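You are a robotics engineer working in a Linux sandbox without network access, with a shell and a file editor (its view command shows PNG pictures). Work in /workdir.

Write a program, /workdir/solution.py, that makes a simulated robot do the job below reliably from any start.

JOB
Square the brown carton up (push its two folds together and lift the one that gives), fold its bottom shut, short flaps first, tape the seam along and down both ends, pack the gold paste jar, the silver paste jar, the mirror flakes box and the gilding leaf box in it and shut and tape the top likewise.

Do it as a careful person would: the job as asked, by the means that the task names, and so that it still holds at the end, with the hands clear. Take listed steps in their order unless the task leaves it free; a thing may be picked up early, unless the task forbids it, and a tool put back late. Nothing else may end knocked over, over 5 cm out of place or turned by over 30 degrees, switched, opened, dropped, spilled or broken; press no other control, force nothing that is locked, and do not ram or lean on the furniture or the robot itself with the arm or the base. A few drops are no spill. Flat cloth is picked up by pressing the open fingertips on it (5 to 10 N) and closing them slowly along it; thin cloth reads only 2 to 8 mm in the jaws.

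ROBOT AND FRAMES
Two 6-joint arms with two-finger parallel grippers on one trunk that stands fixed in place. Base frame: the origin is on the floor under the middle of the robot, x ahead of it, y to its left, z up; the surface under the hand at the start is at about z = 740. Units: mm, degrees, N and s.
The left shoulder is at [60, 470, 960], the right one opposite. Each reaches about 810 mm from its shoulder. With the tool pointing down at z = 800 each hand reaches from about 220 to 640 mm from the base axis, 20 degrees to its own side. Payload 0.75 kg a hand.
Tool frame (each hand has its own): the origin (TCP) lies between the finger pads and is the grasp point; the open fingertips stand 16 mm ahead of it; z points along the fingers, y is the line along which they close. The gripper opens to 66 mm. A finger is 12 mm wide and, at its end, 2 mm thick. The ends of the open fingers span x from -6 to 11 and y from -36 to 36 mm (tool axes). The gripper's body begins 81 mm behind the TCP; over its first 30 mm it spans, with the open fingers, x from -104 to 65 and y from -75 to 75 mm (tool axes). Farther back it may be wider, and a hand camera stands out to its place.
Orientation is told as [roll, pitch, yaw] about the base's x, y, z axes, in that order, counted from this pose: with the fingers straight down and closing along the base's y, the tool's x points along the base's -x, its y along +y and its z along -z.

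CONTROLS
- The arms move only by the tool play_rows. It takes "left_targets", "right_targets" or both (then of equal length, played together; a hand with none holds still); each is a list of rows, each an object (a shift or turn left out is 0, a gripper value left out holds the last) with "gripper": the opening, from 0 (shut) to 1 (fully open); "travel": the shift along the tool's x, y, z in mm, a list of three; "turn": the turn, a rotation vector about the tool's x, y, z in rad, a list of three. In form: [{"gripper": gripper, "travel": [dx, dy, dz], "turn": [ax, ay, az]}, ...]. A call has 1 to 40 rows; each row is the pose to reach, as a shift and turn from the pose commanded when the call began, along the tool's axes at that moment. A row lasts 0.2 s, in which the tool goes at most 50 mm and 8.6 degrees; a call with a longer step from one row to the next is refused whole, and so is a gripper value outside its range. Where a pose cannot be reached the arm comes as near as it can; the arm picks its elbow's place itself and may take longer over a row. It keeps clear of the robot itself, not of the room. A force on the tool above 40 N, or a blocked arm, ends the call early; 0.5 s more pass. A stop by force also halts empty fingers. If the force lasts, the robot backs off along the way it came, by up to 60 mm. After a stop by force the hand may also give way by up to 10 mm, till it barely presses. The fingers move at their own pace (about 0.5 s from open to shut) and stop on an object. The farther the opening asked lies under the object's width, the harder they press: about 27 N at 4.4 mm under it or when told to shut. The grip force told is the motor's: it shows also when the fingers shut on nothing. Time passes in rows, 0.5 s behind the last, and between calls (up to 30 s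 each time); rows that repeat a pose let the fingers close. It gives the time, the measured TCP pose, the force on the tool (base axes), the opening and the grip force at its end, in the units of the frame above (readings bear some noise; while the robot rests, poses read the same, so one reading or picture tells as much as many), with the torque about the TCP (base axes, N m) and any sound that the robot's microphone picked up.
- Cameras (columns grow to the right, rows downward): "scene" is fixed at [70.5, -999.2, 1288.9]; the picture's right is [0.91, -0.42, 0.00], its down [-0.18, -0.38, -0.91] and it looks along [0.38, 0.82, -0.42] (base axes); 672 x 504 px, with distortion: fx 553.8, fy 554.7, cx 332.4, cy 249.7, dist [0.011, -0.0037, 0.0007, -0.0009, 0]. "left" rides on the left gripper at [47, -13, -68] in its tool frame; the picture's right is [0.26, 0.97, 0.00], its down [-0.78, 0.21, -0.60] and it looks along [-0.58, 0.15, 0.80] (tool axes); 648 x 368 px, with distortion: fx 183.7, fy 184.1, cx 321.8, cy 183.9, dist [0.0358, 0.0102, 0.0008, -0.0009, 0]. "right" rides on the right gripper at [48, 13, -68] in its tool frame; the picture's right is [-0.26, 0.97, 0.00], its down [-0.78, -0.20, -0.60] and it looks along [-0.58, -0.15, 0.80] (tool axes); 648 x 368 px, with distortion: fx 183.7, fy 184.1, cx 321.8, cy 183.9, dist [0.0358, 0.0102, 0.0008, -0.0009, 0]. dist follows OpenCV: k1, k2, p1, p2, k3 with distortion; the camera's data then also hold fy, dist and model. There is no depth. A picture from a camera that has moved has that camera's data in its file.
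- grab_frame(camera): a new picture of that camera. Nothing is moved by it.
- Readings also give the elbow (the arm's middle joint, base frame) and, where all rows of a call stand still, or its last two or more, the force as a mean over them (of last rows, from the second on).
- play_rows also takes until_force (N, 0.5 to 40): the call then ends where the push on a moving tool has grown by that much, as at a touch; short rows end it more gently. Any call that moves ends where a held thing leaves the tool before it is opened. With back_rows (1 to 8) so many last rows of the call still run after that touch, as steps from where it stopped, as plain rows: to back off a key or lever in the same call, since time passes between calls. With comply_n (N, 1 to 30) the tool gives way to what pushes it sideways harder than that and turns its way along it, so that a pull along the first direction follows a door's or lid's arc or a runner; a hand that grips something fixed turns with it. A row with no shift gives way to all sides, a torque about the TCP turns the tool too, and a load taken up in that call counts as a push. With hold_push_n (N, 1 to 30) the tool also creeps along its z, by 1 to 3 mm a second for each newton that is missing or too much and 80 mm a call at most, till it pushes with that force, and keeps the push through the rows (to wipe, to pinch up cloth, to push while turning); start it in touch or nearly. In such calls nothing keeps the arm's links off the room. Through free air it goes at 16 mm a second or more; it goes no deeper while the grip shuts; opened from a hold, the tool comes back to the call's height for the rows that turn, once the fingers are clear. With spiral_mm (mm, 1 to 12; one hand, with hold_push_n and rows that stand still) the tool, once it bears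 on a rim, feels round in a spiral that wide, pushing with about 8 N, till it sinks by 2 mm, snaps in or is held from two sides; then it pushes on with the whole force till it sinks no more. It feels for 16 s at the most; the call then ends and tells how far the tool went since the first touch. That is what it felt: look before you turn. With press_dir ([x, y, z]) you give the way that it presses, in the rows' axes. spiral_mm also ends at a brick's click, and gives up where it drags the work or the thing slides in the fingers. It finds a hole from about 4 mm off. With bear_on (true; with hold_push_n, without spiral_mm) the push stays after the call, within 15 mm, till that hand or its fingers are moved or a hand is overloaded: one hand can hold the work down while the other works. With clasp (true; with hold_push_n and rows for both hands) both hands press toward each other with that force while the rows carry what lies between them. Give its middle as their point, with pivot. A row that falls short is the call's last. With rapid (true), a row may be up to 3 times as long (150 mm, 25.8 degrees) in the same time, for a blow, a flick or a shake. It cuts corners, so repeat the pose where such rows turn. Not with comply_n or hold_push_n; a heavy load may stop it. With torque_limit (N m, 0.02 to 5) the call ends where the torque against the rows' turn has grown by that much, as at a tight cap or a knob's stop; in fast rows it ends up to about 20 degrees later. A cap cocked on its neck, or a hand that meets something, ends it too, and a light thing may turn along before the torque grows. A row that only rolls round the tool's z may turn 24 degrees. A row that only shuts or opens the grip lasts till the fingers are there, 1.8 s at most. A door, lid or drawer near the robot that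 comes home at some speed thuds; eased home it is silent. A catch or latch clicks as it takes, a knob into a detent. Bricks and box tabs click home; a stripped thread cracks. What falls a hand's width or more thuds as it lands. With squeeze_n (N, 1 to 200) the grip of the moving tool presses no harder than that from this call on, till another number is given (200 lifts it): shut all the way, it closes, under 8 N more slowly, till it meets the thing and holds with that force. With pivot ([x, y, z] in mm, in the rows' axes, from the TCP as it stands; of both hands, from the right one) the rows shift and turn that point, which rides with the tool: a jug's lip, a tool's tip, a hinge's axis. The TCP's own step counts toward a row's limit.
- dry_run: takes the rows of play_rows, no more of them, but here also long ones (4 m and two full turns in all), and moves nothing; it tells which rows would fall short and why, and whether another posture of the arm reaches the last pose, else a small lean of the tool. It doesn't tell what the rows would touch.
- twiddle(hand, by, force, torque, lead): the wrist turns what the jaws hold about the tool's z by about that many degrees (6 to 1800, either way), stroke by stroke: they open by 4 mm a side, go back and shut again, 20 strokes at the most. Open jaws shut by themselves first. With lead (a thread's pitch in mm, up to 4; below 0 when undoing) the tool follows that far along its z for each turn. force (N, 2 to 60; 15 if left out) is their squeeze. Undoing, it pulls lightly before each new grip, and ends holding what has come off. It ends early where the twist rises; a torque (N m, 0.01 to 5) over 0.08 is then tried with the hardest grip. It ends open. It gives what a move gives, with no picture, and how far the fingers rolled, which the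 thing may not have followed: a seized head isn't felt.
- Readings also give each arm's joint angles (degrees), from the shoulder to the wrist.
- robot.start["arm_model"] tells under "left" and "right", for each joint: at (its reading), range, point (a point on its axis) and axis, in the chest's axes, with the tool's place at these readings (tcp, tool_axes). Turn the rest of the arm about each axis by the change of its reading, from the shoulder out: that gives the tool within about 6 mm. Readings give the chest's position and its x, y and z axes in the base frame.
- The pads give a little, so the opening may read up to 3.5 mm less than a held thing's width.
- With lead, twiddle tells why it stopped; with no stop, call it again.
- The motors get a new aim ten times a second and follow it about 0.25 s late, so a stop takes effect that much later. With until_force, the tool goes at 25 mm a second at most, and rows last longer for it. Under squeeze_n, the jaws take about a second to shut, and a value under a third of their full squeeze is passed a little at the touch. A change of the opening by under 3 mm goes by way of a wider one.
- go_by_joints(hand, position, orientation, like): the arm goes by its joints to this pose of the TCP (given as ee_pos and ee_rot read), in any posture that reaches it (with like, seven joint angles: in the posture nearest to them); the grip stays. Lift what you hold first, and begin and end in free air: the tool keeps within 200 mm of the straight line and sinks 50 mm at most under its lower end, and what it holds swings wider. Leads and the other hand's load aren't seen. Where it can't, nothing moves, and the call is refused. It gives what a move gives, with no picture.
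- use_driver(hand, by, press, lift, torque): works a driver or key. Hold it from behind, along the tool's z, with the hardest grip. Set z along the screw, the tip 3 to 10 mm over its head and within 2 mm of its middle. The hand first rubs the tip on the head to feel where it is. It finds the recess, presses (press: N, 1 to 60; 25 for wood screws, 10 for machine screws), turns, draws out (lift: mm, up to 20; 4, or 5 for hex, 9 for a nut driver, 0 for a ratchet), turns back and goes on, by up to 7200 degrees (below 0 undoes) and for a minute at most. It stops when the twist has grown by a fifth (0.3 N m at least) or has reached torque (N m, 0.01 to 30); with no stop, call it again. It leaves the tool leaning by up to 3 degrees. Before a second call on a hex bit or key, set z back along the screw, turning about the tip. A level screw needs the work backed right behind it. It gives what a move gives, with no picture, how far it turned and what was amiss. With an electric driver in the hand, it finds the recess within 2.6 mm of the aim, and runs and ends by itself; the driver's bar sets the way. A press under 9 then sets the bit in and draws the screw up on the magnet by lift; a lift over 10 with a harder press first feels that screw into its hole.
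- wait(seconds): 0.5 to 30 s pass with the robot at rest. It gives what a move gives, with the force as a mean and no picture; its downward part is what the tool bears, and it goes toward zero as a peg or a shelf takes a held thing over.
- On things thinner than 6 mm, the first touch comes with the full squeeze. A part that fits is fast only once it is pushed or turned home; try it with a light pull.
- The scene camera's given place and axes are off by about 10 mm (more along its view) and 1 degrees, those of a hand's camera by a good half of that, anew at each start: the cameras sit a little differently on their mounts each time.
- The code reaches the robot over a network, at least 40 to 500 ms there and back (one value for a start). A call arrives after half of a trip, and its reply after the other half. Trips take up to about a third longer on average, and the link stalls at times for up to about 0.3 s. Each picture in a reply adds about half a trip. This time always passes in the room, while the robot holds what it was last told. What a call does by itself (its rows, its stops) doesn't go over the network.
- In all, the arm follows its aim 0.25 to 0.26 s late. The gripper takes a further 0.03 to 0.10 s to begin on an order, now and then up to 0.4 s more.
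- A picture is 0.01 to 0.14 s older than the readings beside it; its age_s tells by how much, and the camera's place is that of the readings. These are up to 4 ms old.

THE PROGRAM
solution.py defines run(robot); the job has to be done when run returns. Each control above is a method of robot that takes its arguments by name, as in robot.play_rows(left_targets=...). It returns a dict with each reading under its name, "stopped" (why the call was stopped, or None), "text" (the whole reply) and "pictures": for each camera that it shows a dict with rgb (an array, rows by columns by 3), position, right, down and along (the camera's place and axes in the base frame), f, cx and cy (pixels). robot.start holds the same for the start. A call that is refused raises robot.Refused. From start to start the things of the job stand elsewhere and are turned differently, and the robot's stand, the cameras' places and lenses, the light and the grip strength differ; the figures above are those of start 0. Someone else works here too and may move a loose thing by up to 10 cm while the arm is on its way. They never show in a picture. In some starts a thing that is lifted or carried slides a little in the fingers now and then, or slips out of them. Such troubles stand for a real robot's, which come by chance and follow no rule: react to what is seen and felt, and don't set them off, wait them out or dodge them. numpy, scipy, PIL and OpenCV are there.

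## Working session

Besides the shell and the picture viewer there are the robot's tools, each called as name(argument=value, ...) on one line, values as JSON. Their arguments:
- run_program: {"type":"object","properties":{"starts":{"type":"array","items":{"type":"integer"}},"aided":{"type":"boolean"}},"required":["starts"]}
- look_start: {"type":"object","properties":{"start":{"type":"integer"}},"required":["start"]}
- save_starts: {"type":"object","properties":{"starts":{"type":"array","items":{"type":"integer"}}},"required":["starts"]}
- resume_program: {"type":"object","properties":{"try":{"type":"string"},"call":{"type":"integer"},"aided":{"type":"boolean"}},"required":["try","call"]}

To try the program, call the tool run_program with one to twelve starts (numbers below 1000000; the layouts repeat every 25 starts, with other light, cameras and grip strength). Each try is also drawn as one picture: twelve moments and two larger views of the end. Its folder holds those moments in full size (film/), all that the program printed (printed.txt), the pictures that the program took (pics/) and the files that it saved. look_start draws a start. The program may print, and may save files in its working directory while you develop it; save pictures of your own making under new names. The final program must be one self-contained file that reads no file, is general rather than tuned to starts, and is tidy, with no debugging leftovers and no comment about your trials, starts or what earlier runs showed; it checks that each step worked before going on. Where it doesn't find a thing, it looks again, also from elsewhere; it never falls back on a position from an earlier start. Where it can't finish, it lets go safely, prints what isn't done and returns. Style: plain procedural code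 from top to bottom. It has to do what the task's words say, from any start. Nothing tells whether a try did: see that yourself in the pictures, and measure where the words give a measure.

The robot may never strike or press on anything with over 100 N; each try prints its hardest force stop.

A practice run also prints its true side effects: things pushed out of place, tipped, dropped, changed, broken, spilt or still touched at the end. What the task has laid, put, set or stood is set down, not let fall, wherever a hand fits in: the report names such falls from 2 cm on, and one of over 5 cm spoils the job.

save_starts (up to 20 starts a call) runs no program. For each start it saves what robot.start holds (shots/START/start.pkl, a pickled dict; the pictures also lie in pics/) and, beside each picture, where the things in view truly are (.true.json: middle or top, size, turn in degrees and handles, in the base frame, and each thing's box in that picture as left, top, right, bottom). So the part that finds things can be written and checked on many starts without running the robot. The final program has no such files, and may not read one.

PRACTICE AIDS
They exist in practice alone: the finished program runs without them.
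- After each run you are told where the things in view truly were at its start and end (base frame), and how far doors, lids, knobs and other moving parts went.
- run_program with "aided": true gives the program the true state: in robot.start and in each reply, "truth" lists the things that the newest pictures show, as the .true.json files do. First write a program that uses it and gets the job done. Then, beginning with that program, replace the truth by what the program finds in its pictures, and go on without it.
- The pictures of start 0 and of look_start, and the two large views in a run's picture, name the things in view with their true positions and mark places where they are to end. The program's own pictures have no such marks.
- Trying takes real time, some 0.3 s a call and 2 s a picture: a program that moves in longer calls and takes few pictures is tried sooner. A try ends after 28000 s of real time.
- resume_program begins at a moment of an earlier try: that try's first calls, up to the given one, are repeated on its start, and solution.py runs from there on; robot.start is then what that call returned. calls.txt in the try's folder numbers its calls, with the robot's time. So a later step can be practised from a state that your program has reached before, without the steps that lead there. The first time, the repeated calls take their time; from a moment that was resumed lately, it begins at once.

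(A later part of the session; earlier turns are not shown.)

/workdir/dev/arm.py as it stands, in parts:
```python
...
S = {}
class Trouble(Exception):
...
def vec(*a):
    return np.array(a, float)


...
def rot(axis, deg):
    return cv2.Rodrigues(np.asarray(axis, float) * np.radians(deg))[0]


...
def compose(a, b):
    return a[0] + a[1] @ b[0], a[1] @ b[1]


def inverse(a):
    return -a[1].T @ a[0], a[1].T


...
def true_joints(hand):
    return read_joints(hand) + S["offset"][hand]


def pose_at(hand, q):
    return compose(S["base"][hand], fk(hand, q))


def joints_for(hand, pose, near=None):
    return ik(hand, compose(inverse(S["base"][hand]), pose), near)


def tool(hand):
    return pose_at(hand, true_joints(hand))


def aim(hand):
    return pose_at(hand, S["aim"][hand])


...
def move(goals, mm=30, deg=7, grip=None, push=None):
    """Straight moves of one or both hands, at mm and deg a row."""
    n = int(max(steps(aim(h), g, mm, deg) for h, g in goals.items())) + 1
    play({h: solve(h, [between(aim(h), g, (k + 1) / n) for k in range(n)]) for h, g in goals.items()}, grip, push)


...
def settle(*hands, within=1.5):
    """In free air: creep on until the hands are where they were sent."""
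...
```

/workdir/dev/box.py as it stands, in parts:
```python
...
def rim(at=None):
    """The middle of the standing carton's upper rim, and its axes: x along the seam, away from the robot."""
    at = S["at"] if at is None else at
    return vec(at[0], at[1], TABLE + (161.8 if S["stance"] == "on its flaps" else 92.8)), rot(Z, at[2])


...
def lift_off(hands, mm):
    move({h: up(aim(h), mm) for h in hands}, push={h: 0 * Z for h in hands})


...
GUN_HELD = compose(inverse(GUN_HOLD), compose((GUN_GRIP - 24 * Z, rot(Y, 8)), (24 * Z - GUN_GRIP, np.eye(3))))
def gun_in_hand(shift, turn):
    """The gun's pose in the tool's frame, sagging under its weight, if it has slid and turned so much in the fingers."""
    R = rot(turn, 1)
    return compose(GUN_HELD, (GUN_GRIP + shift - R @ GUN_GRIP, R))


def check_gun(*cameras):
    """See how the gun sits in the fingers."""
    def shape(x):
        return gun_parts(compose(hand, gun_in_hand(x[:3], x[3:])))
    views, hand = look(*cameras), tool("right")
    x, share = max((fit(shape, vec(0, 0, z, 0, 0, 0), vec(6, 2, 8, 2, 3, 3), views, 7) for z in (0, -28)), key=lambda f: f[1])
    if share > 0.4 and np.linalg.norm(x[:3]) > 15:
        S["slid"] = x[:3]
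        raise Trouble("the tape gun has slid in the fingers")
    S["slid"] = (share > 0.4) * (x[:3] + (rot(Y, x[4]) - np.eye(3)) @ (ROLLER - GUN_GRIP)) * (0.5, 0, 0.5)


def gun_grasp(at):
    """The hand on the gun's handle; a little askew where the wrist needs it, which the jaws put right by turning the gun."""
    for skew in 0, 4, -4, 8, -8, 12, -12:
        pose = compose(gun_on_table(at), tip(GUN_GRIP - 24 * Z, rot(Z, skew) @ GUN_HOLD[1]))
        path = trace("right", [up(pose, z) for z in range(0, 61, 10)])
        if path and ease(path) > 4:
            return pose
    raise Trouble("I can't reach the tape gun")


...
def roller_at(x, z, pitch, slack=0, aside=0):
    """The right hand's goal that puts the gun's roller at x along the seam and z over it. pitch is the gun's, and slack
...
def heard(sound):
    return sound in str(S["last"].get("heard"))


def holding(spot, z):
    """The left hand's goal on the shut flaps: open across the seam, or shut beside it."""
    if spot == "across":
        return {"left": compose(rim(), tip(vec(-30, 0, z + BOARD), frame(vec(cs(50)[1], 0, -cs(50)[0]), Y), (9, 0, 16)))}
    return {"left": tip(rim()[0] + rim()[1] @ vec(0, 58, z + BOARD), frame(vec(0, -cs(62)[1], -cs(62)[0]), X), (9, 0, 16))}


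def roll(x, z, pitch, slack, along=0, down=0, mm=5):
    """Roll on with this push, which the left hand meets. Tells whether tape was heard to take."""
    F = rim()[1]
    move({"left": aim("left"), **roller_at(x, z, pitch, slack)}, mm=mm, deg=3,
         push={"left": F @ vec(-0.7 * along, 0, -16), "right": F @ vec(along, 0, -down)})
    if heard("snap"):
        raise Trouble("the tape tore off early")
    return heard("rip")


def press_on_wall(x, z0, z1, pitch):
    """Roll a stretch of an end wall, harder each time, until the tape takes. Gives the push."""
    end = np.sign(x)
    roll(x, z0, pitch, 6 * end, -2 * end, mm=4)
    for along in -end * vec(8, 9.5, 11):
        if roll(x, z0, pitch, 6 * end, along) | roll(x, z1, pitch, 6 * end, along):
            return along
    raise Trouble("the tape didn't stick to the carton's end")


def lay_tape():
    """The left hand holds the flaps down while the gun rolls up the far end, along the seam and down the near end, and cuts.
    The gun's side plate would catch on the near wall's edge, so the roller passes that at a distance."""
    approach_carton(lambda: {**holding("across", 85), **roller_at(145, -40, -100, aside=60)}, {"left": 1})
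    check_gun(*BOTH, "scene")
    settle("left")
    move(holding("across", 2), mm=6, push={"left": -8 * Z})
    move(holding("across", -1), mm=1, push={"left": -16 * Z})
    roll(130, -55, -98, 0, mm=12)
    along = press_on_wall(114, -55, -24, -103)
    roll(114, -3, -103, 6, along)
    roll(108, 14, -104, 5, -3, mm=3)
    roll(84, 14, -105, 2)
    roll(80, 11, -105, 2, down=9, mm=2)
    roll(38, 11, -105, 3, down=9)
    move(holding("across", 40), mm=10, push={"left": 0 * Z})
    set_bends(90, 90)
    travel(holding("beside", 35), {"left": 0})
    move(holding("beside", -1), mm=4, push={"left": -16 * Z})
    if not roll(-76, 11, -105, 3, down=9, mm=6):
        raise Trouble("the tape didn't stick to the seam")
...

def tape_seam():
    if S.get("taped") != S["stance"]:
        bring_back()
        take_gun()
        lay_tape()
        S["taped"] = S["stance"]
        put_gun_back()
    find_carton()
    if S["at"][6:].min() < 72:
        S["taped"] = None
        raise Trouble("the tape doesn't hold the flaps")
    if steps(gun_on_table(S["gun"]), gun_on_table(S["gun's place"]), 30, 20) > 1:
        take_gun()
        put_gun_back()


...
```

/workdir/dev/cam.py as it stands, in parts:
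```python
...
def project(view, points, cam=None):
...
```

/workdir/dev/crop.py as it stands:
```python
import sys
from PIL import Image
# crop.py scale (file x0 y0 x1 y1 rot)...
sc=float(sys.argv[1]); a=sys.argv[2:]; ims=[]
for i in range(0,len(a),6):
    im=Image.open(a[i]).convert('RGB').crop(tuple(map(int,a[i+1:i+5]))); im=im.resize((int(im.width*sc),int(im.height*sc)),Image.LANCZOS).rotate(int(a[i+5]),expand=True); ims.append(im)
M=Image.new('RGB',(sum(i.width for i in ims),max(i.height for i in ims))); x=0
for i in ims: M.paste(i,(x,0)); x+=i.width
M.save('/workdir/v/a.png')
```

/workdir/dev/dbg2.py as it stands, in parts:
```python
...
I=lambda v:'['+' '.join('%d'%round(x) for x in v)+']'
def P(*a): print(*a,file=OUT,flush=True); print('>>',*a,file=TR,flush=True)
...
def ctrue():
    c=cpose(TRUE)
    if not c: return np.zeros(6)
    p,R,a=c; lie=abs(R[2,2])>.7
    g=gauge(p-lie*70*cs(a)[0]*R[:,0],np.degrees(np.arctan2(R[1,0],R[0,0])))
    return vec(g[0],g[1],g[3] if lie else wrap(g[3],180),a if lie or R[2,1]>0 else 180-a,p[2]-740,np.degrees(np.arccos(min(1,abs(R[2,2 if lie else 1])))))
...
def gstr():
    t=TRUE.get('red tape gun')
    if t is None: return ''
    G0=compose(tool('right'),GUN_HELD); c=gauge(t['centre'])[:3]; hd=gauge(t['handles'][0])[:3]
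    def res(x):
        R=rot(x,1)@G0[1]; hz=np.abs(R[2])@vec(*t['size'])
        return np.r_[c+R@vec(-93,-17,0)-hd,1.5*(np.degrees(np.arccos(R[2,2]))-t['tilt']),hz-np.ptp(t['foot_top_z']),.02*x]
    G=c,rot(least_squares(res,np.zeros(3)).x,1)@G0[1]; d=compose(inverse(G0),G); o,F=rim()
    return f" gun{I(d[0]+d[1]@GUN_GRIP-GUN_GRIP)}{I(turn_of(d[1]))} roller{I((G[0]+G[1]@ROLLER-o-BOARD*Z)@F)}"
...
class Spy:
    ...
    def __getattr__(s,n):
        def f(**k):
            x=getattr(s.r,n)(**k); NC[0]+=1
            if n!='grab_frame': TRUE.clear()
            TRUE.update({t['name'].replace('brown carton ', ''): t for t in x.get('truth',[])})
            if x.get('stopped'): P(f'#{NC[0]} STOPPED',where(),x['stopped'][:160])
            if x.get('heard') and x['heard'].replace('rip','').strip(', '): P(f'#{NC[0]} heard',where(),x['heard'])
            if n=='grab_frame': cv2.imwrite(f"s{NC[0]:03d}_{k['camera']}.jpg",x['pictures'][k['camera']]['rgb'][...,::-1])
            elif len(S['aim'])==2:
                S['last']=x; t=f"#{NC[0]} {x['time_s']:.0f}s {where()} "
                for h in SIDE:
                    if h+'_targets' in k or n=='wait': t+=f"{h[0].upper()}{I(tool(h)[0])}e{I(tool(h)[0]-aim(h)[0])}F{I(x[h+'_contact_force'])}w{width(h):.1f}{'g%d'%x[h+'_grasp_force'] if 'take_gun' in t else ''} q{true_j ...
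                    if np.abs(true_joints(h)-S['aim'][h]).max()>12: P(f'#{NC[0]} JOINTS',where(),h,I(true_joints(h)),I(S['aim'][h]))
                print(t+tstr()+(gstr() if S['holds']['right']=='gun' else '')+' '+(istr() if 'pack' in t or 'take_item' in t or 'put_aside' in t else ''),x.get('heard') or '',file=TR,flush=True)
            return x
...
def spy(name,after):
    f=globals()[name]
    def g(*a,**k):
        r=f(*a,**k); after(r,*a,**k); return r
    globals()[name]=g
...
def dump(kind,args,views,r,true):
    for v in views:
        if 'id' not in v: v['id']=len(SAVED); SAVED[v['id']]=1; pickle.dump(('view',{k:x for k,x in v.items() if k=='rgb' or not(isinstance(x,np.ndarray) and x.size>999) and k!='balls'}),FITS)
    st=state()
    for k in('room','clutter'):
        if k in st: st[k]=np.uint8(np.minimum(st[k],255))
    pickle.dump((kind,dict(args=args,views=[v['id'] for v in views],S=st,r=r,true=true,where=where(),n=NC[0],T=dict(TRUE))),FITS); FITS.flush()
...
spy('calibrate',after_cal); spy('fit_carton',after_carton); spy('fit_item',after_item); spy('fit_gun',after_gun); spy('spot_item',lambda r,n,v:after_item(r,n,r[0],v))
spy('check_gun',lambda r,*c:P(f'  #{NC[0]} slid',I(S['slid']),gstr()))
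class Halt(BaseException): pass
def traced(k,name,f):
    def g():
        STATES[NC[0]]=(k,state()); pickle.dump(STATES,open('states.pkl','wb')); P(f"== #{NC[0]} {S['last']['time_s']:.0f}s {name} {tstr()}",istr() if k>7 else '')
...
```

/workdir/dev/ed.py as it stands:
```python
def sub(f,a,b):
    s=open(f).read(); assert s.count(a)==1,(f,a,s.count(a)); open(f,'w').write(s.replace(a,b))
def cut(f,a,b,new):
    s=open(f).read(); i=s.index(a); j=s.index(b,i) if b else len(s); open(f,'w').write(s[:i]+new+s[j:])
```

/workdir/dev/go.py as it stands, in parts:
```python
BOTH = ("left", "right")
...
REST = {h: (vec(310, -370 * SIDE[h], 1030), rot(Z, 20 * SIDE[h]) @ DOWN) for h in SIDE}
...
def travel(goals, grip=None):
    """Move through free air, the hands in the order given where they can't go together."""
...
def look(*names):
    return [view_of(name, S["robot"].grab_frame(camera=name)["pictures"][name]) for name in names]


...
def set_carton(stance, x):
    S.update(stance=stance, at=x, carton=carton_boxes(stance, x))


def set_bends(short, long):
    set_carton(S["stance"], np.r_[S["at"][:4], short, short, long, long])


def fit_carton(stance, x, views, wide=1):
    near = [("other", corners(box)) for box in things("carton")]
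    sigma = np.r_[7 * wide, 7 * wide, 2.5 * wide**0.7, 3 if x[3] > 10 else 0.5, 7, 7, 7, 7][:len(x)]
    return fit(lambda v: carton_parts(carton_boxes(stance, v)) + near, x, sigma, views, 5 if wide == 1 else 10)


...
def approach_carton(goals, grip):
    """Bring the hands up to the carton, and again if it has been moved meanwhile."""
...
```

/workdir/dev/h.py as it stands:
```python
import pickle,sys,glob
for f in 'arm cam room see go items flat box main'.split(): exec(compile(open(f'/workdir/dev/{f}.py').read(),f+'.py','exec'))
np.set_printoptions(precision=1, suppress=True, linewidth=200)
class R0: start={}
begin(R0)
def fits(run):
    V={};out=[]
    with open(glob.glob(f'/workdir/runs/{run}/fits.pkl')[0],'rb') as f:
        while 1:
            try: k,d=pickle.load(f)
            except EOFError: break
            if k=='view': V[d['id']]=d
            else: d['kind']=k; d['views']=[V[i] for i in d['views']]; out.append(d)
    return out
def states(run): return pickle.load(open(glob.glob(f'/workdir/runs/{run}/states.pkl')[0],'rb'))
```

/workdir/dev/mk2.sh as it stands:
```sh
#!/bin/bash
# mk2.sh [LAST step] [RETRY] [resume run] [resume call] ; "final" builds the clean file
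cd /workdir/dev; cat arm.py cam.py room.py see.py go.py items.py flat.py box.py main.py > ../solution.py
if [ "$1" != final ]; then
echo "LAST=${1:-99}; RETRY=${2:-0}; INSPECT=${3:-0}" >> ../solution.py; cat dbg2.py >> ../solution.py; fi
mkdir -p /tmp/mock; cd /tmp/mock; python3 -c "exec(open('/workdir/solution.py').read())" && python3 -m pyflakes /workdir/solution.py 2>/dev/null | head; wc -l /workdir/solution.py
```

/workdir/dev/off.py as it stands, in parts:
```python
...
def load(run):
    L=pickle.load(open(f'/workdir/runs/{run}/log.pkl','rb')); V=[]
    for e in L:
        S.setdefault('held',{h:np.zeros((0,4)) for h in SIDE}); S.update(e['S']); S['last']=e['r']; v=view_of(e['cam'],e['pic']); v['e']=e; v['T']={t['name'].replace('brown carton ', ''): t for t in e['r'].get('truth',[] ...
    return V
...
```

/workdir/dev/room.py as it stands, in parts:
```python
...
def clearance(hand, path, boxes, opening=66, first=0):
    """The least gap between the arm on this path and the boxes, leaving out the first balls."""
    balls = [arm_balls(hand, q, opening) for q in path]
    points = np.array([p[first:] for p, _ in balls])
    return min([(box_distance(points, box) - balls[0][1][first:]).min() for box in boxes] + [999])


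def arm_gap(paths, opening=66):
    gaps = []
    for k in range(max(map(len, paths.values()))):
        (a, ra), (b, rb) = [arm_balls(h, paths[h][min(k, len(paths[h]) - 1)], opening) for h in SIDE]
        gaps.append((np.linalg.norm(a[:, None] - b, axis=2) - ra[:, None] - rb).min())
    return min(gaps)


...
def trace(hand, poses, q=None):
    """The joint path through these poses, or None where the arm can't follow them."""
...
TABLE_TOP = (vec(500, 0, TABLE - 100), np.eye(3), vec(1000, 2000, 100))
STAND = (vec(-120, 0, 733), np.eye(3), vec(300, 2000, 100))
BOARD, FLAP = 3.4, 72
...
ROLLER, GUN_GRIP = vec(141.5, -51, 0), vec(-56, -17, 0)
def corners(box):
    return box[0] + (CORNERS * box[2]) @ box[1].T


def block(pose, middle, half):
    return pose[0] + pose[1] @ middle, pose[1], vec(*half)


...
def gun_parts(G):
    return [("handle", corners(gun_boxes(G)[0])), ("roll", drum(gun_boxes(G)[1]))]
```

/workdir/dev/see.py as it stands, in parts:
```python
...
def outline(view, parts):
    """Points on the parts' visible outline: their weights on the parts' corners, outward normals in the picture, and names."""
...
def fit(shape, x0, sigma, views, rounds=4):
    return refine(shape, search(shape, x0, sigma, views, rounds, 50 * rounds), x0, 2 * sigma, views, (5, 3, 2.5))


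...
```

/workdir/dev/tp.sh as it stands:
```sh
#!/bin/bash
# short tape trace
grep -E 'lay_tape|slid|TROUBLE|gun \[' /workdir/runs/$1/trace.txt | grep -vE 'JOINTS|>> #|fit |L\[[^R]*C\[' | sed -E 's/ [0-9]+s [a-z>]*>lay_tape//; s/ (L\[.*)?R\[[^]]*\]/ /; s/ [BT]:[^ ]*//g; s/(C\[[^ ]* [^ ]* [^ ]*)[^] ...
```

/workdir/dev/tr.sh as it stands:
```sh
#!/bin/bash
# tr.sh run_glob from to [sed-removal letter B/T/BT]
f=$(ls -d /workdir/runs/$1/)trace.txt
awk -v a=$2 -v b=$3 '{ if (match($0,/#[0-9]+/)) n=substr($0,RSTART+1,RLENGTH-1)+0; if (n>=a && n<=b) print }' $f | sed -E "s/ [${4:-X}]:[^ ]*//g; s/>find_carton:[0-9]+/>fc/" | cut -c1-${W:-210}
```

View /workdir/v/a.png

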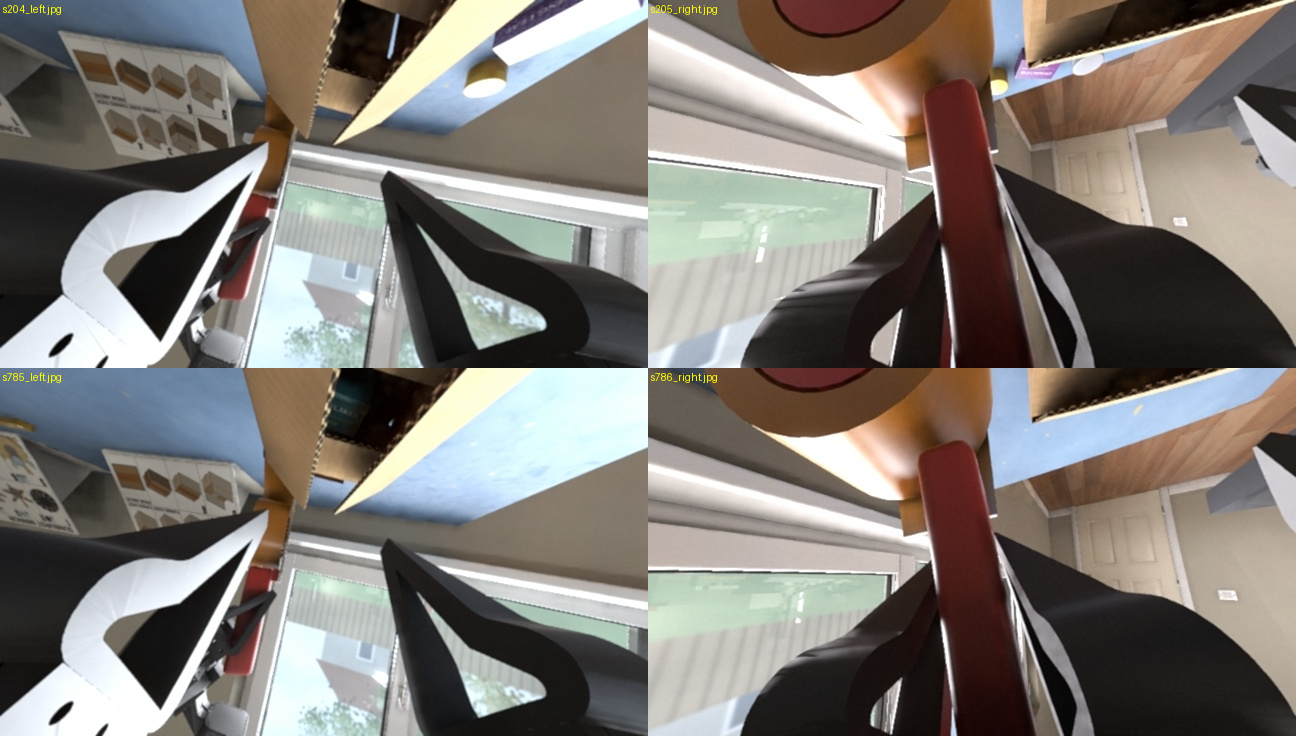

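```bash
cd /workdir/dev; cat > t8.py <<'E'
exec(open('h.py').read())
import re,os
D=[]
for f in sorted(glob.glob('/workdir/runs/05*/out.txt')):
    L=re.findall(r'#(\d+) slid (\[.*?\])  gun\[(.*?)\]\[(.*?)\] roller\[(.*?)\]',open(f).read())
    if not L: continue
    run=f.split('/')[3]; F=fits(run)
    if not F: continue
    d=F[-1]; v0=[v for d in F for v in d['views'] if v['name']=='right'][-1]
    for n,sl,a,b,r in L:
        p=f'/workdir/runs/{run}/s{int(n)-1:03d}_right.jpg'
        if os.path.exists(p):
            v={k:v0[k] for k in v0 if k in('f','fy','cx','cy','dist','name','seat','arms','q')}; v['width']=21.6; v['rgb']=cv2.imread(p)[...,::-1].copy()
            v['arms']={'left':(vec(-90,0,90,0,0,0),66)}
            D.append(dict(run=run,n=n,sl=sl,t=vec(*a.split(),*b.split()),r=vec(*r.split()),v=v,S=d['S']))
pickle.dump(D,open('/tmp/gun.pkl','wb')); print(len(D))
E
python3 t8.py; cat > t9.py <<'E'
exec(open('h.py').read())
D=pickle.load(open('/tmp/gun.pkl','rb')); ims=[]
lat=lambda x:(x[:3]+(rot(x[3:],1)-np.eye(3))@(ROLLER-GUN_GRIP))
for d in D:
    S.update(d['S']); v=d['v']; hand=pose_at('right',v['q']+S['offset']['right'])
    shape=lambda x:gun_parts(compose(hand,gun_in_hand(x[:3],x[3:])))
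    if d['r'][0]>200: continue
    x,sh=fit(shape,np.zeros(6),vec(6,2,4,2,2,3),[v],7)
    print(d['run'],d['n'],d['sl'],d['t'].astype(int),x.round().astype(int),'lat true %.0f fit %.0f'%(lat(d['t'])[2],lat(x)[2]),round(sh,2))
    if d['n'] in('206','787'):
        im=cv2.resize(v['rgb'][...,::-1],None,fx=2,fy=2)
        for xx,c in (d['t'],(0,255,0)),(x,(255,255,0)):
            w,_,_=outline(v,shape(xx))
            for p in project(v,w@np.vstack([p for _,p in shape(xx)])): cv2.circle(im,tuple(map(int,2*p+.5)),2,c,-1)
            G=compose(hand,gun_in_hand(xx[:3],xx[3:]))
            for z in(-25,25): cv2.circle(im,tuple(map(int,2*project(v,G[0]+G[1]@(ROLLER+z*Z)))),5,c,1)
        ims.append(im[:560,100:850])
cv2.imwrite('../v/a.png',np.hstack(ims))
E
python3 t9.py
```

```text
36
050_start50 188 [-2 0 -3] [ 1  4 -5 -1  0  1] [-2  0 -5  2 -1  1] lat true -4 fit -2 0.6
051_start50 187 [1 0 -13] [ 2  3 -4 -1  0  0] [-1  1 -5  1 -1  1] lat true -3 fit -2 0.47
052_start50 187 [1 0 -5] [ 2  3 -4 -2  1  1] [-1  0 -6  2 -1  1] lat true -6 fit -4 0.5
053_start77 173 [0 0 -9] [ 2 -1  1 -2  1  1] [ 0 -2 -3  0  0  2] lat true -1 fit -4 0.53
053_start77 460 [0 0 -10] [-2  1  0  0 -1  0] [ 1 -1 -6 -1 -2  2] lat true 3 fit 3 0.57
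053_start77 525 [0 0 -9] [-2  0  0 -1 -1  1] [ 4  2 -8  5  1  2] lat true 4 fit -14 0.81
053_start77 583 [0 0 -11] [1 0 0 1 2 0] [ 6  0 -7 -2  3  1] lat true -7 fit -15 0.6
053_start77 645 [0 0 -10] [-2  0  0  0  0  2] [ 3  3 -9  6 -3 -1] lat true 0 fit -1 0.67
053_start79 188 [-2 0 -3] [-2  2 -3 -2 -1  0] [ 1  1 -5  0  0  1] lat true 2 fit -5 0.64
053_start84 206 [0 0 -5] [ 0  2 -4 -1  2  0] [-2 -2 -8  0  0  2] lat true -10 fit -8 0.47
053_start84 280 [-1 0 -8] [-2  2 -1 -2 -2 -1] [-4 -1 -6  1 -4  1] lat true 7 fit 8 0.64
053_start84 331 [-1 0 -12] [ 0  2 -7 -3  5  0] [ -2  -2 -13  -1   1   2] lat true -22 fit -15 0.64
053_start84 608 [-1 0 -7] [-3  3 -1  2 -1  0] [-5 -1 -4  1 -3  2] lat true 1 fit 5 0.5
053_start84 666 [0 0 -11] [-2  2 -1 -2 -1  0] [-2 -1 -7  1 -2  2] lat true 4 fit -1 0.6
053_start84 728 [-1 0 -9] [-4  3 -2  0 -1 -1] [-4 -1 -6  1  0  0] lat true 1 fit -6 0.64
053_start84 787 [0 0 -10] [-2  2 -1 -2 -1  0] [-1 -1 -7  1 -2  1] lat true 4 fit 0 0.56
053_start85 205 [0 0 -8] [ 2  3 -2 -1 -1 -1] [ 0  0 -6 -3 -1  2] lat true 2 fit 1 0.56
053_start87 247 [-2 0 -7] [-1  2 -5 -2  1  0] [-1 -1 -5  1 -2  1] lat true -7 fit 0 0.62
```

View /workdir/v/a.png

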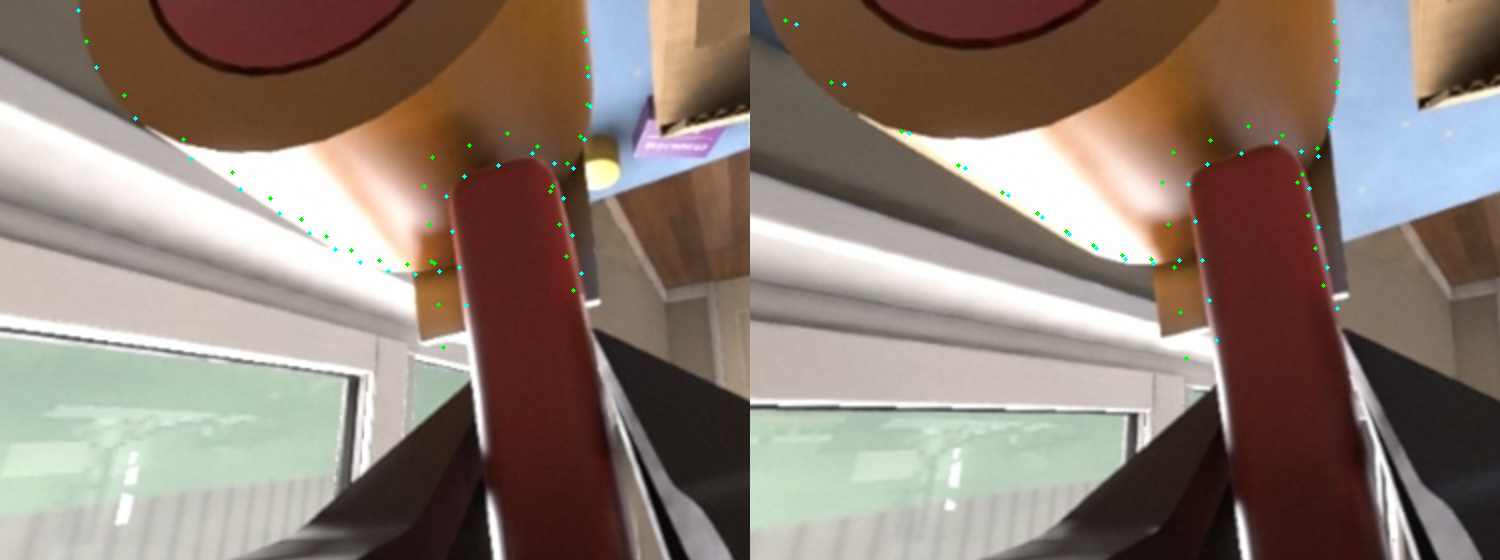

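```bash
cd /workdir/dev; ./tr.sh 053_start84 203 222 T | sed -E 's/ [0-9]+s tape>lay_tape//; s/([LR])\[[^]]*\]/\1/g; s/w[0-9.]+ q[0-9]+//g; s/gun\[[^]]*\]//' | cut -c1-150;  ./tr.sh 053_start85 207 214 T | sed -E 's/ [0-9]+s tape>lay_tape//; s/([LR])\[[^]]*\]/\1/g; s/w[0-9.]+ q[0-9]+//g; s/gun\[[^]]*\]//' | cut -c1-150
```

```text
>>   #203 fit tape>lay_tape:1631 w1 [381 -32 -14 89 88 89 52 51] sh0.77 err[ 0.   1.  -0.1 -0.9] B:90,87,52,52
>>   #206 slid [0 0 -5]  [-1 2 0] roller[143 -61 -44]
#207:1633 Le[0 0 -2]F[-2 8 -2] C[381 -33 -14 90 116 0] B:90,87,52,52 [-1 2 0] roller[143 -61 -45]  
#208:1633 Le[1 0 0]F[0 0 -4] C[381 -33 -14 90 116 0] B:90,87,52,52 [-1 2 0] roller[143 -61 -45]  
#209:1634 Le[2 1 5]F[0 -1 9] C[381 -33 -14 90 116 0] B:90,89,76,75 [0 2 0] roller[141 -61 -46]  
#210:1635 Le[1 0 1]F[0 -2 12] C[381 -33 -14 90 116 0] B:90,89,85,85 [-1 2 -1] roller[141 -62 -46]  
#211:1636 Le[1 0 0]F[0 4 10] Re[2 -2 -6]F[-9 -8 -7] C[381 -33 -14 90 116 0] B:90,90,88,88 [-2 2 0] roller[133 -1 -59]  
#212:1637 Le[1 0 -1]F[0 -1 12] Re[7 -4 -5]F[15 6 -3] C[380 -32 -14 90 116 0] B:90,90,88,89 [-1 2 2] roller[116 0 -60]  
#213:1637 Re[7 -5 -7]F[10 5 -2] C[380 -32 -14 90 116 0] B:90,90,89,89 [-1 2 2] roller[116 -1 -62]  
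#214:1637 Le[5 3 -1]F[-1 -2 10] Re[-4 3 -8]F[9 4 -5] C[365 -27 -13 90 116 0] B:90,90,89,89 [-3 2 2] roller[100 3 -62]  
#215:1637 Le[6 3 -2]F[1 -2 11] Re[-4 5 -5]F[-5 -9 -10] C[364 -27 -13 91 116 0] B:90,90,89,90 [0 3 2] roller[98 9 -29]  rip
#216:1638 Re[-4 5 -6]F[11 4 0] C[364 -27 -13 91 116 0] B:90,90,89,90 [-3 2 2] roller[98 6 -30]  
#217:1638 Le[6 4 -2]F[0 -2 11] Re[-5 5 -6]F[-5 -8 -10] C[363 -27 -13 91 116 0] B:90,90,89,90 [-3 2 2] roller[98 5 -9]  rip
#218:1639 Re[-6 5 -3]F[-2 -4 -8] C[363 -27 -13 91 116 0] B:90,90,89,90 [-3 2 2] roller[98 5 -6]  
#219:1639 Le[4 4 -2]F[0 3 12] Re[-4 4 -6]F[2 1 -8] C[363 -27 -13 91 116 0] B:90,90,90,90 [-1 3 1] roller[87 8 8]  
#220:1640 Le[3 3 -2]F[1 -2 12] Re[2 -1 -5]F[10 9 1] C[363 -27 -13 91 116 0] B:90,90,90,90 [-1 3 1] roller[83 5 9]  
#221:1641 Le[3 3 -2]F[2 -1 11] Re[6 -3 -8]F[9 7 3] C[363 -27 -13 91 116 0] B:90,90,90,90 [0 2 1] roller[90 0 4]  rip
#222:1642 Le[2 2 -2]F[1 -1 11] Re[18 -9 -10]F[13 4 2] C[362 -27 -13 90 116 0] B:90,90,90,90 [-2 3 7] roller[88 -4 5]  
#207:1634 Le[0 0 4]F[1 -3 10] C[377 -31 -15 91 116 0] B:89,89,80,78 [-1 -1 0] roller[143 -67 -43]  
#208:1635 Le[0 1 0]F[0 2 12] C[377 -31 -15 91 116 0] B:90,90,90,89 [-2 -1 0] roller[143 -68 -44]  
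#209:1636 Le[0 1 0]F[-1 2 13] Re[2 2 -2]F[-10 -7 -8] C[377 -31 -15 91 116 0] B:90,90,90,89 [0 -1 0] roller[132 -6 -57]  
#210:1637 Re[2 3 -2]F[-2 -1 -6] C[377 -31 -15 91 116 0] B:90,90,90,89 [0 -1 0] roller[130 -7 -57]  
#211:1637 Le[0 1 0]F[-1 1 14] Re[5 -1 -1]F[13 6 -2] C[377 -31 -15 91 116 0] B:90,90,90,90 [-2 -1 3] roller[116 -8 -56]  
#212:1637 Le[4 3 0]F[0 -1 12] Re[-2 5 -3]F[16 7 -1] C[377 -31 -15 91 116 0] B:90,90,90,90 [-2 -1 6] roller[116 -5 -59]  
#213:1637 Le[5 3 0]F[0 -1 13] Re[-5 7 -4]F[-6 -9 -9] C[372 -29 -15 93 116 0] B:90,90,90,90 [-3 0 6] roller[110 -3 -28]  rip
#214:1638 Re[-5 7 -3]F[2 -3 -6] C[371 -29 -15 93 116 0] B:90,90,90,90 [-1 -1 6] roller[110 -3 -28]  
```

```bash
cd /workdir/dev; python3 - <<'E'
exec(open('ed.py').read())
sub('room.py','STAND = (vec(-120, 0, 733), np.eye(3), vec(300, 2000, 100))','STAND = (vec(-120, 0, 733), np.eye(3), vec(300, 605, 100))')
E
cat > t8.py <<'E'
exec(open('h.py').read())
st=states('053_start84')
for n,(k,s) in st.items():
  if k in(4,12) and n in(185,589):
    S.update(s); print(n,S['at'][:3]); p,R=GUN_HELD
    S["held"]["right"] = np.array([np.r_[p + R @ vec(x, y, 0), r] for x, y, r in ((-135, -17, 22), (36, 8, 58), (125, -40, 36))])
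    for a in (145,-40,-100,0,60),(100,85,-105,0,0),(90,60,-108,0,100),(90,40,-108,0,0),(125,25,-108,0,0),(130,-10,-104,0,0),(130,-45,-98,0,0),(108,14,-104,5,0):
        q=joints_for('right',roller_at(*a)['right']); print(a,q,round(clearance('right',[q],S['carton'],20)),round(arm_gap({'right':[q],'left':[joints_for('left',holding('across',85)['left'])]})))
print([(n,k) for n,(k,s) in st.items()])
E
python3 t8.py
```

```text
185 [380.6 -31.4 -14.2]Traceback (most recent call last):
  File "/workdir/dev/t8.py", line 8, in <module>
    q=joints_for('right',roller_at(*a)['right']); print(a,q,round(clearance('right',[q],S['carton'],20)),round(arm_gap({'right':[q],'left':[joints_for('left',holding('across',85)['left'])]})))
                         ~~~~~~~~~^^^^
  File "box.py", line 258, in roller_at
    return {"right": compose(rim(), compose(gun, inverse(gun_in_hand(S["slid"], slack * Z))))}
                                                                     ~^^^^^^^^
KeyError: 'slid'
```

```bash
cd /workdir/dev; sed -i 's/S.update(s); print/S.update(s,slid=0*Z); print/' t8.py; python3 t8.py
```

```text
185 [380.6 -31.4 -14.2]
(145, -40, -100, 0, 60) [ 32.5  19.   71.2  25.9  53.  -54. ] 13 114
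(100, 85, -105, 0, 0) [ 44.7  28.7  31.4  10.   75.8 -34.3] 28 67
(90, 60, -108, 0, 100) [ 40.2   0.6  78.6  13.4  56.6 -44.4] 45 80
(90, 40, -108, 0, 0) [ 47.8  18.3  58.3   6.8  57.8 -35.2] -13 25
(125, 25, -108, 0, 0) [ 44.1  21.9  55.6   9.5  57.3 -38.9] -1 42
(130, -10, -104, 0, 0) [ 41.1  24.6  57.3  15.2  55.7 -42.2] 0 56
(130, -45, -98, 0, 0) [ 37.4  29.2  55.6  22.4  57.  -45.5] -1 84
(108, 14, -104, 5, 0) [ 41.8  24.6  52.1  17.3  62.9 -38.4] -20 50
589 [368.4 -28.5 -10.3]
(145, -40, -100, 0, 60) [ 33.2  21.6  80.3  33.1  44.3 -65.5] 11 114
(100, 85, -105, 0, 0) [ 45.3  20.6  58.7  14.2  57.7 -41.9] 25 67
(90, 60, -108, 0, 100) [ 40.    0.1  92.4  20.1  45.  -54.6] 43 80
(90, 40, -108, 0, 0) [ 48.3  16.3  74.6  11.8  44.3 -42.5] -13 25
(125, 25, -108, 0, 0) [ 44.8  20.5  71.1  14.8  44.3 -46.9] -1 42
(130, -10, -104, 0, 0) [ 41.8  24.6  70.5  21.3  44.1 -51.6] 0 56
(130, -45, -98, 0, 0) [ 38.3  30.4  66.9  28.6  47.1 -55.8] -1 84
(108, 14, -104, 5, 0) [ 42.5  23.1  67.8  22.8  50.7 -47.8] -17 50
[(2, 0), (27, 1), (115, 2), (130, 3), (185, 4), (241, 4), (312, 4), (377, 5), (397, 6), (410, 7), (442, 8), (479, 9), (514, 10), (536, 11), (589, 12), (631, 12), (691, 12), (752, 12)]
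```

```bash
cd /workdir/dev; cp box.py old/box_053.py; cp items.py old/items_053.py; python3 - <<'E'
exec(open('ed.py').read())
cut('box.py','def check_gun(','def gun_grasp(','''def check_gun(*cameras):
    """See how the gun sits in the fingers, from the roll and the tape that runs from it to the roller."""
    def shape(x):
        G = compose(hand, gun_in_hand(x[:3], x[3:]))
        (_, handle), (_, reel) = gun_parts(G)
        return [("roll", np.vstack([reel, corners(block(G, ROLLER + 10 * Y, (1, 1, 24)))])), ("other", handle)]
    views, hand = look(*cameras), tool("right")
    x, share = max((fit(shape, vec(0, 0, z, 0, 0, 0), vec(5, 2, 5, 2, 3, 3), views, 7) for z in (0, -28)), key=lambda f: f[1])
    if share > 0.35 and np.linalg.norm(x[:3]) > 18:
        S["slid"] = x[:3]
        raise Trouble("the tape gun has slid in the fingers")
    S["slid"] = (share > 0.35) * (x[:3] + (rot(Y, x[4]) - np.eye(3)) @ (ROLLER - GUN_GRIP)) * (0.7, 0, 0.9)


''')
cut('box.py','def roll(x','def tape_seam(','''def roll(x, z, pitch, slack, along=0, down=0, mm=5):
    """Roll on with this push, which the left hand meets. Tells whether tape was heard to take."""
    F = rim()[1]
    move({"left": aim("left"), **roller_at(x, z, pitch, slack)}, mm=mm, deg=3,
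         push={"left": F @ vec(-0.7 * along, 0, -22), "right": F @ vec(along, 0, -down)})
    if heard("snap") and z > -10:
        raise Trouble("the tape tore off early")
    return heard("rip")


def press_on_wall(x, z0, z1, pitch):
    """Roll a stretch of an end wall, harder each time, until the tape takes. Gives the push."""
    end = np.sign(x)
    for along in -end * vec(8, 9.5, 11):
        roll(x, z0, pitch, 6 * end, -2 * end, mm=4)
        if roll(x, z0, pitch, 6 * end, along) | roll(x, z1, pitch, 6 * end, along):
            return along
    raise Trouble("the tape didn't stick to the carton's end")


def lay_tape():
    """The left hand holds the flaps down while the gun rolls up the far end, along the seam and down the near end, and cuts.
    The gun's side plate would catch on the near wall's edge, so the roller passes that at a distance."""
    approach_carton(lambda: {**holding("across", 85), **roller_at(90, 60, -108, aside=100)}, {"left": 1})
    settle("left")
    move(holding("across", 2), mm=6, push={"left": -8 * Z})
    move(holding("across", -1), mm=1, push={"left": -22 * Z})
    roll(95, 40, -108, 0, mm=15)
    check_gun(*BOTH)
    roll(128, 25, -108, 0, mm=12)
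    roll(130, -44, -98, 0, mm=12)
    along = press_on_wall(114, -44, -14, -103)
    roll(114, -3, -103, 6, along)
    roll(108, 16, -104, 5, -3, mm=3)
    roll(78, 16, -105, 2)
    roll(74, 11, -105, 2, down=10, mm=2)
    roll(38, 11, -105, 3, down=10)
    move(holding("across", 40), mm=10, push={"left": 0 * Z})
    set_bends(90, 90)
    travel(holding("beside", 35), {"left": 0})
    x, share = fit_carton(S["stance"], S["at"], look(*BOTH, "scene"))
    if share > 0.4:
        set_carton(S["stance"], np.r_[x[:4], S["at"][4:]])
    move(holding("beside", -1), mm=4, push={"left": -22 * Z})
    if not roll(-76, 11, -105, 3, down=10, mm=6):
        raise Trouble("the tape didn't stick to the seam")
    roll(-86, 11, -140, 6, down=9, mm=10)
    roll(-98, 11, -140, 6, down=8)
    roll(-102, 14, -140, 0)
    roll(-128, 10, -145, 0)
    roll(-130, -17, -149, 0)
    roll(-120, -17, -149, 0)
    press_on_wall(-115, -16, -37, -145)
    for pitch in -135, -128, -120, -112, -104:
        move(roller_at(-116 - 0.3 * max(0, pitch + 132), -33, pitch, -6), mm=10, deg=3, push={"right": 6 * rim()[1][:, 0]})
        if heard("snap"):
            break
    else:
        raise Trouble("the tape wasn't cut")
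    move({"left": aim("left"), **roller_at(-145, -33, -125, -3)}, mm=8, push={"left": -10 * Z, "right": 0 * Z})
    move(roller_at(-140, 60, -100))
    lift_off(["left"], 40)
    travel({"left": REST["left"]})


''')
sub('dbg2.py','''spy('check_gun',lambda r,*c:P(f'  #{NC[0]} slid',I(S['slid']),gstr()))''',
'''spy('check_gun',lambda r,*c:P(f'  #{NC[0]} slid',I(S['slid']),gstr()))
def after_fit(r,shape,x0,sigma,views,*a):
    if 'check_gun' in shape.__qualname__ and not x0.any(): P(f'  #{NC[0]} slid fit',I(r[0]),round(r[1],2)); dump('held',(),views,r,gstr())
spy('fit',after_fit)''')
sub('dbg2.py','d=compose(inverse(G0),G); o,F=rim()','d=compose(inverse(G0),G); o,F=rim(ctrue() if ctrue().any() else None)')
sub('dbg2.py',"if np.abs(true_joints(h)-S['aim'][h]).max()>12:","if np.abs(true_joints(h)-S['aim'][h]).max()>12 and len(k.get(h+'_targets',[]))<40:")
E
sed -i "s/grep -vE 'JOINTS|>> #|fit |/grep -vE 'JOINTS|>> #|/" tp.sh; ./mk2.sh 99 1 1
```

```text
1955 /workdir/solution.py
```

resume_program(try="053_start77", call=433, aided=true)

```text
start 77: the program ran to its end; ended at 905 s after 71 calls; force stops 0; side effects: none; picture: runs/054_start77/film.png
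truly, at the start (base frame, mm): brown carton middle [356.0, -129.0, 742.0], turned -99.0 degrees; gold paste jar middle [399.0, 54.0, 758.0], turned 35.0 degrees; brown carton inside top [317.0, -122.0, 813.0], turned -99.0 degrees; silver paste jar middle [325.0, 143.0, 758.0], turned 152.0 degrees; mirror flakes box middle [587.0, 32.0, 757.0], turned -8.0 degrees; gilding leaf box middle [578.0, 155.0, 754.0], turned -120.0 degrees; brown carton back wall middle [333.0, -267.0, 751.0], turned to 178.0 degrees (shut 90.0, open 0.0); brown carton back top flap middle [413.0, -280.0, 751.0], turned to 0.0 degrees (shut 90.0, open 0.0); brown carton back bottom flap middle [253.0, -253.0, 751.0], turned to 0.0 degrees (shut 90.0, open 0.0); brown carton left wall middle [361.0, -99.0, 748.0], turned to 2.0 degrees (shut 90.0, open 0.0); brown carton front top flap middle [436.0, -142.0, 742.0], turned to 0.0 degrees (shut 90.0, open 0.0); brown carton left top flap middle [437.0, -112.0, 748.0], turned to 0.0 degrees (shut 90.0, open 0.0); brown carton front bottom flap middle [276.0, -115.0, 742.0], turned to 0.0 degrees (shut 90.0, open 0.0); brown carton left bottom flap middle [285.0, -86.0, 748.0], turned to 0.0 degrees (shut 90.0, open 0.0); red tape gun middle [435.0, -527.0, 769.0], turned 1.0 degrees
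truly, at the end (base frame, mm): brown carton middle [377.0, 44.0, 787.0], turned -12.0 degrees; brown carton left wall middle [264.0, -6.0, 787.0], turned to 88.8 degrees (shut 90.0, open 0.0); brown carton left top flap middle [299.0, -12.0, 829.0], turned to 90.0 degrees (shut 90.0, open 0.0); brown carton back top flap middle [357.0, -62.0, 833.0], turned to 90.1 degrees (shut 90.0, open 0.0); brown carton front top flap middle [370.0, 9.0, 833.0], turned to 90.3 degrees (shut 90.0, open 0.0); brown carton back wall middle [350.0, -97.0, 787.0], turned to 91.2 degrees (shut 90.0, open 0.0); brown carton right top flap middle [428.0, -41.0, 829.0], turned to 90.0 degrees (shut 90.0, open 0.0); brown carton right wall middle [463.0, -48.0, 787.0], turned to 88.8 degrees (shut 90.0, open 0.0)
truly, parts that move: brown carton back wall turns from 90 (shut) to 0 (open) degrees: 178 at the start, 45 to 178 on the way, 91.2 at the end; brown carton back top flap turns from 90 (shut) to 0 (open) degrees: 0 at the start, -100.6 to 90.3 on the way, 90.1 at the end; brown carton back bottom flap turns from 90 (shut) to 0 (open) degrees: 0 at the start, -8.7 to 90.4 on the way, 90 at the end; brown carton left wall turns from 90 (shut) to 0 (open) degrees: 2 at the start, 2 to 135 on the way, 88.8 at the end; brown carton front top flap turns from 90 (shut) to 0 (open) degrees: 0 at the start, -94.6 to 90.3 on the way, 90.3 at the end; brown carton left top flap turns from 90 (shut) to 0 (open) degrees: 0 at the start, 0 to 126.8 on the way, 90 at the end; brown carton front bottom flap turns from 90 (shut) to 0 (open) degrees: 0 at the start, -2.3 to 90.4 on the way, 90 at the end; brown carton left bottom flap turns from 90 (shut) to 0 (open) degrees: 0 at the start, 0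 to 153.1 on the way, 89.7 at the end
```

```bash
cd /workdir/dev; cat > tp.sh <<'E'
#!/bin/bash
# short tape trace
grep -E 'lay_tape|slid|TROUBLE|gun \[' /workdir/runs/$1/trace.txt | grep -vE 'JOINTS|>> #|L\[[^R]*C\[' | sed -E 's/ [0-9]+s [a-z>]*>lay_tape//; s/ (L\[.*)?R\[[^]]*\]/ /; s/ [BT]:[^ ]*//g; s/(C\[[^ ]* [^ ]* [^ ]*)[^]]*/\1/; s/ q[0-9]+//' | awk -F'[: ]' '{k=$2; if(k!=p || $1==">>") print l; p=k; l=$0} END{print l}' | cut -c1-130
E
./tp.sh 054_start77; n=$(grep "slid \[" ../runs/054_start77/out.txt | tail -1 | grep -oE "#[0-9]+" | tr -d '#'); python3 crop.py 2 ../runs/054_start77/end150.png 250 90 470 330 180 ../runs/054_start77/end-160.png 190 90 440 330 180 ../runs/054_start77/s$((n-1))_left.jpg 200 60 460 300 180
```

```text
>>   #435 gun [448 -529 2] moved[0 0 0] sh0.56 err[ 4.  -1.1  1.2]
>>   #444 slid fit [2 0 -5 -3 1 2] 0.38
>>   #444 slid [2 0 -7]  gun[-6 3 -3][0 -1 0] roller[330 -489 -45]
#446:1633 e[-2 1 -6]F[-5 -6 -8]w21.5 C[367 -26 -12] gun[-3 0 1][-1 -1 0] roller[80 -113 58]  
>>   #449 fit tape>lay_tape:1633 w1 [366 -25 -12 88 84 87 47 46] sh0.92 err[-1.3  1.1  0.1 -0.9]
#453:1637 e[-2 0 -6]F[-6 -8 -8]w21.5 C[367 -26 -12] gun[-3 -1 1][-2 -1 0] roller[84 -14 38]  
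>>   #455 slid fit [-2 0 5 -1 2 1] 0.5
>>   #455 slid [-2 0 -3]  gun[-3 0 0][-2 -1 0] roller[85 -13 38]
#456:1639 e[-3 2 -5]F[-8 -8 -8]w21.5 C[367 -26 -12] gun[-3 0 1][-1 -1 -1] roller[118 -9 21]  
#457:1640 e[-3 1 -5]F[-8 -6 -6]w21.5 C[367 -26 -12] gun[-3 0 1][-2 -1 0] roller[122 -10 -48]  
#461:1641 e[-3 2 -6]F[5 -2 -10]w22.2 C[367 -26 -12] gun[-1 1 1][-2 0 7] roller[117 -4 -20]  rip, rip
#462:1642 e[-4 1 -7]F[6 -2 -10]w22.2 C[367 -26 -12] gun[-2 0 0][-2 0 7] roller[116 -5 -9]  
#463:1643 e[-7 5 -5]F[0 0 -10]w22.0 C[367 -26 -12] gun[-2 0 1][-2 0 5] roller[94 -4 11]  rip
#464:1644 e[-1 2 -3]F[9 8 -2]w22.0 C[367 -26 -12] gun[-1 0 0][-1 0 5] roller[83 -3 14]  
#465:1645 e[-1 0 -2]F[6 6 6]w22.0 C[367 -26 -12] gun[-1 0 1][-2 0 5] roller[83 -5 9]  
#466:1646 e[0 -1 -2]F[6 6 5]w22.0 C[367 -26 -12] gun[-1 0 0][-1 0 5] roller[48 -7 9]  rip, rip
>>   #471 fit tape>lay_tape:1650 w1 [367 -25 -12 89 90 90 90 90] sh0.81 err[-0.4  0.8  0.7  0.4]
#473:1654 e[2 -1 -2]F[4 6 5]w21.8 C[367 -26 -12] gun[-1 0 1][-2 0 5] roller[-67 -7 10]  rip, rip, rip
#474:1656 e[2 -2 -2]F[1 -2 4]w22.0 C[367 -26 -12] gun[-2 -2 0][-2 0 5] roller[-83 -10 10]  rip
#475:1657 e[2 -2 -3]F[2 -7 2]w22.0 C[367 -26 -12] gun[-1 -1 0][-3 -1 6] roller[-93 -11 10]  rip
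#476:1658 e[0 -1 -5]F[2 -8 -4]w21.8 C[367 -26 -12] gun[-1 -1 0][-2 0 2] roller[-99 -11 10]  
#477:1659 e[1 -3 -5]F[3 -7 -4]w21.5 C[367 -26 -12] gun[-1 -2 0][-1 0 1] roller[-125 -11 5]  
#478:1660 e[1 -3 -3]F[0 2 -2]w21.5 C[367 -26 -12] gun[-1 -1 0][-1 0 1] roller[-127 -10 -19]  
#479:1661 e[0 -1 -2]F[-4 8 -7]w21.5 C[367 -26 -12] gun[-1 -1 0][-1 0 1] roller[-118 -9 -19]  
#482:1662 e[1 -1 0]F[-10 3 1]w22.2 C[367 -26 -12] gun[0 -3 1][0 -1 -6] roller[-117 -7 -42]  rip
#484:1664 e[2 -3 -2]F[-6 8 -6]w22.2 C[367 -26 -12] gun[0 -3 1][0 -1 -6] roller[-118 -11 -40]  snap
#485:1669 e[0 -1 -4]F[0 0 -9]w22.2 C[367 -26 -12] gun[1 -2 1][0 -1 -6] roller[-155 -11 -44]  
#486:1670 e[-3 0 -6]F[-3 -8 -8]w22.0 C[367 -26 -12] gun[1 -1 1][-2 -1 -6] roller[-165 -14 53]  
>>   #494 gun [448 -533 -1] moved[6 -5 -3] sh0.63 err[ 3.7 -1.1  0.8]
```

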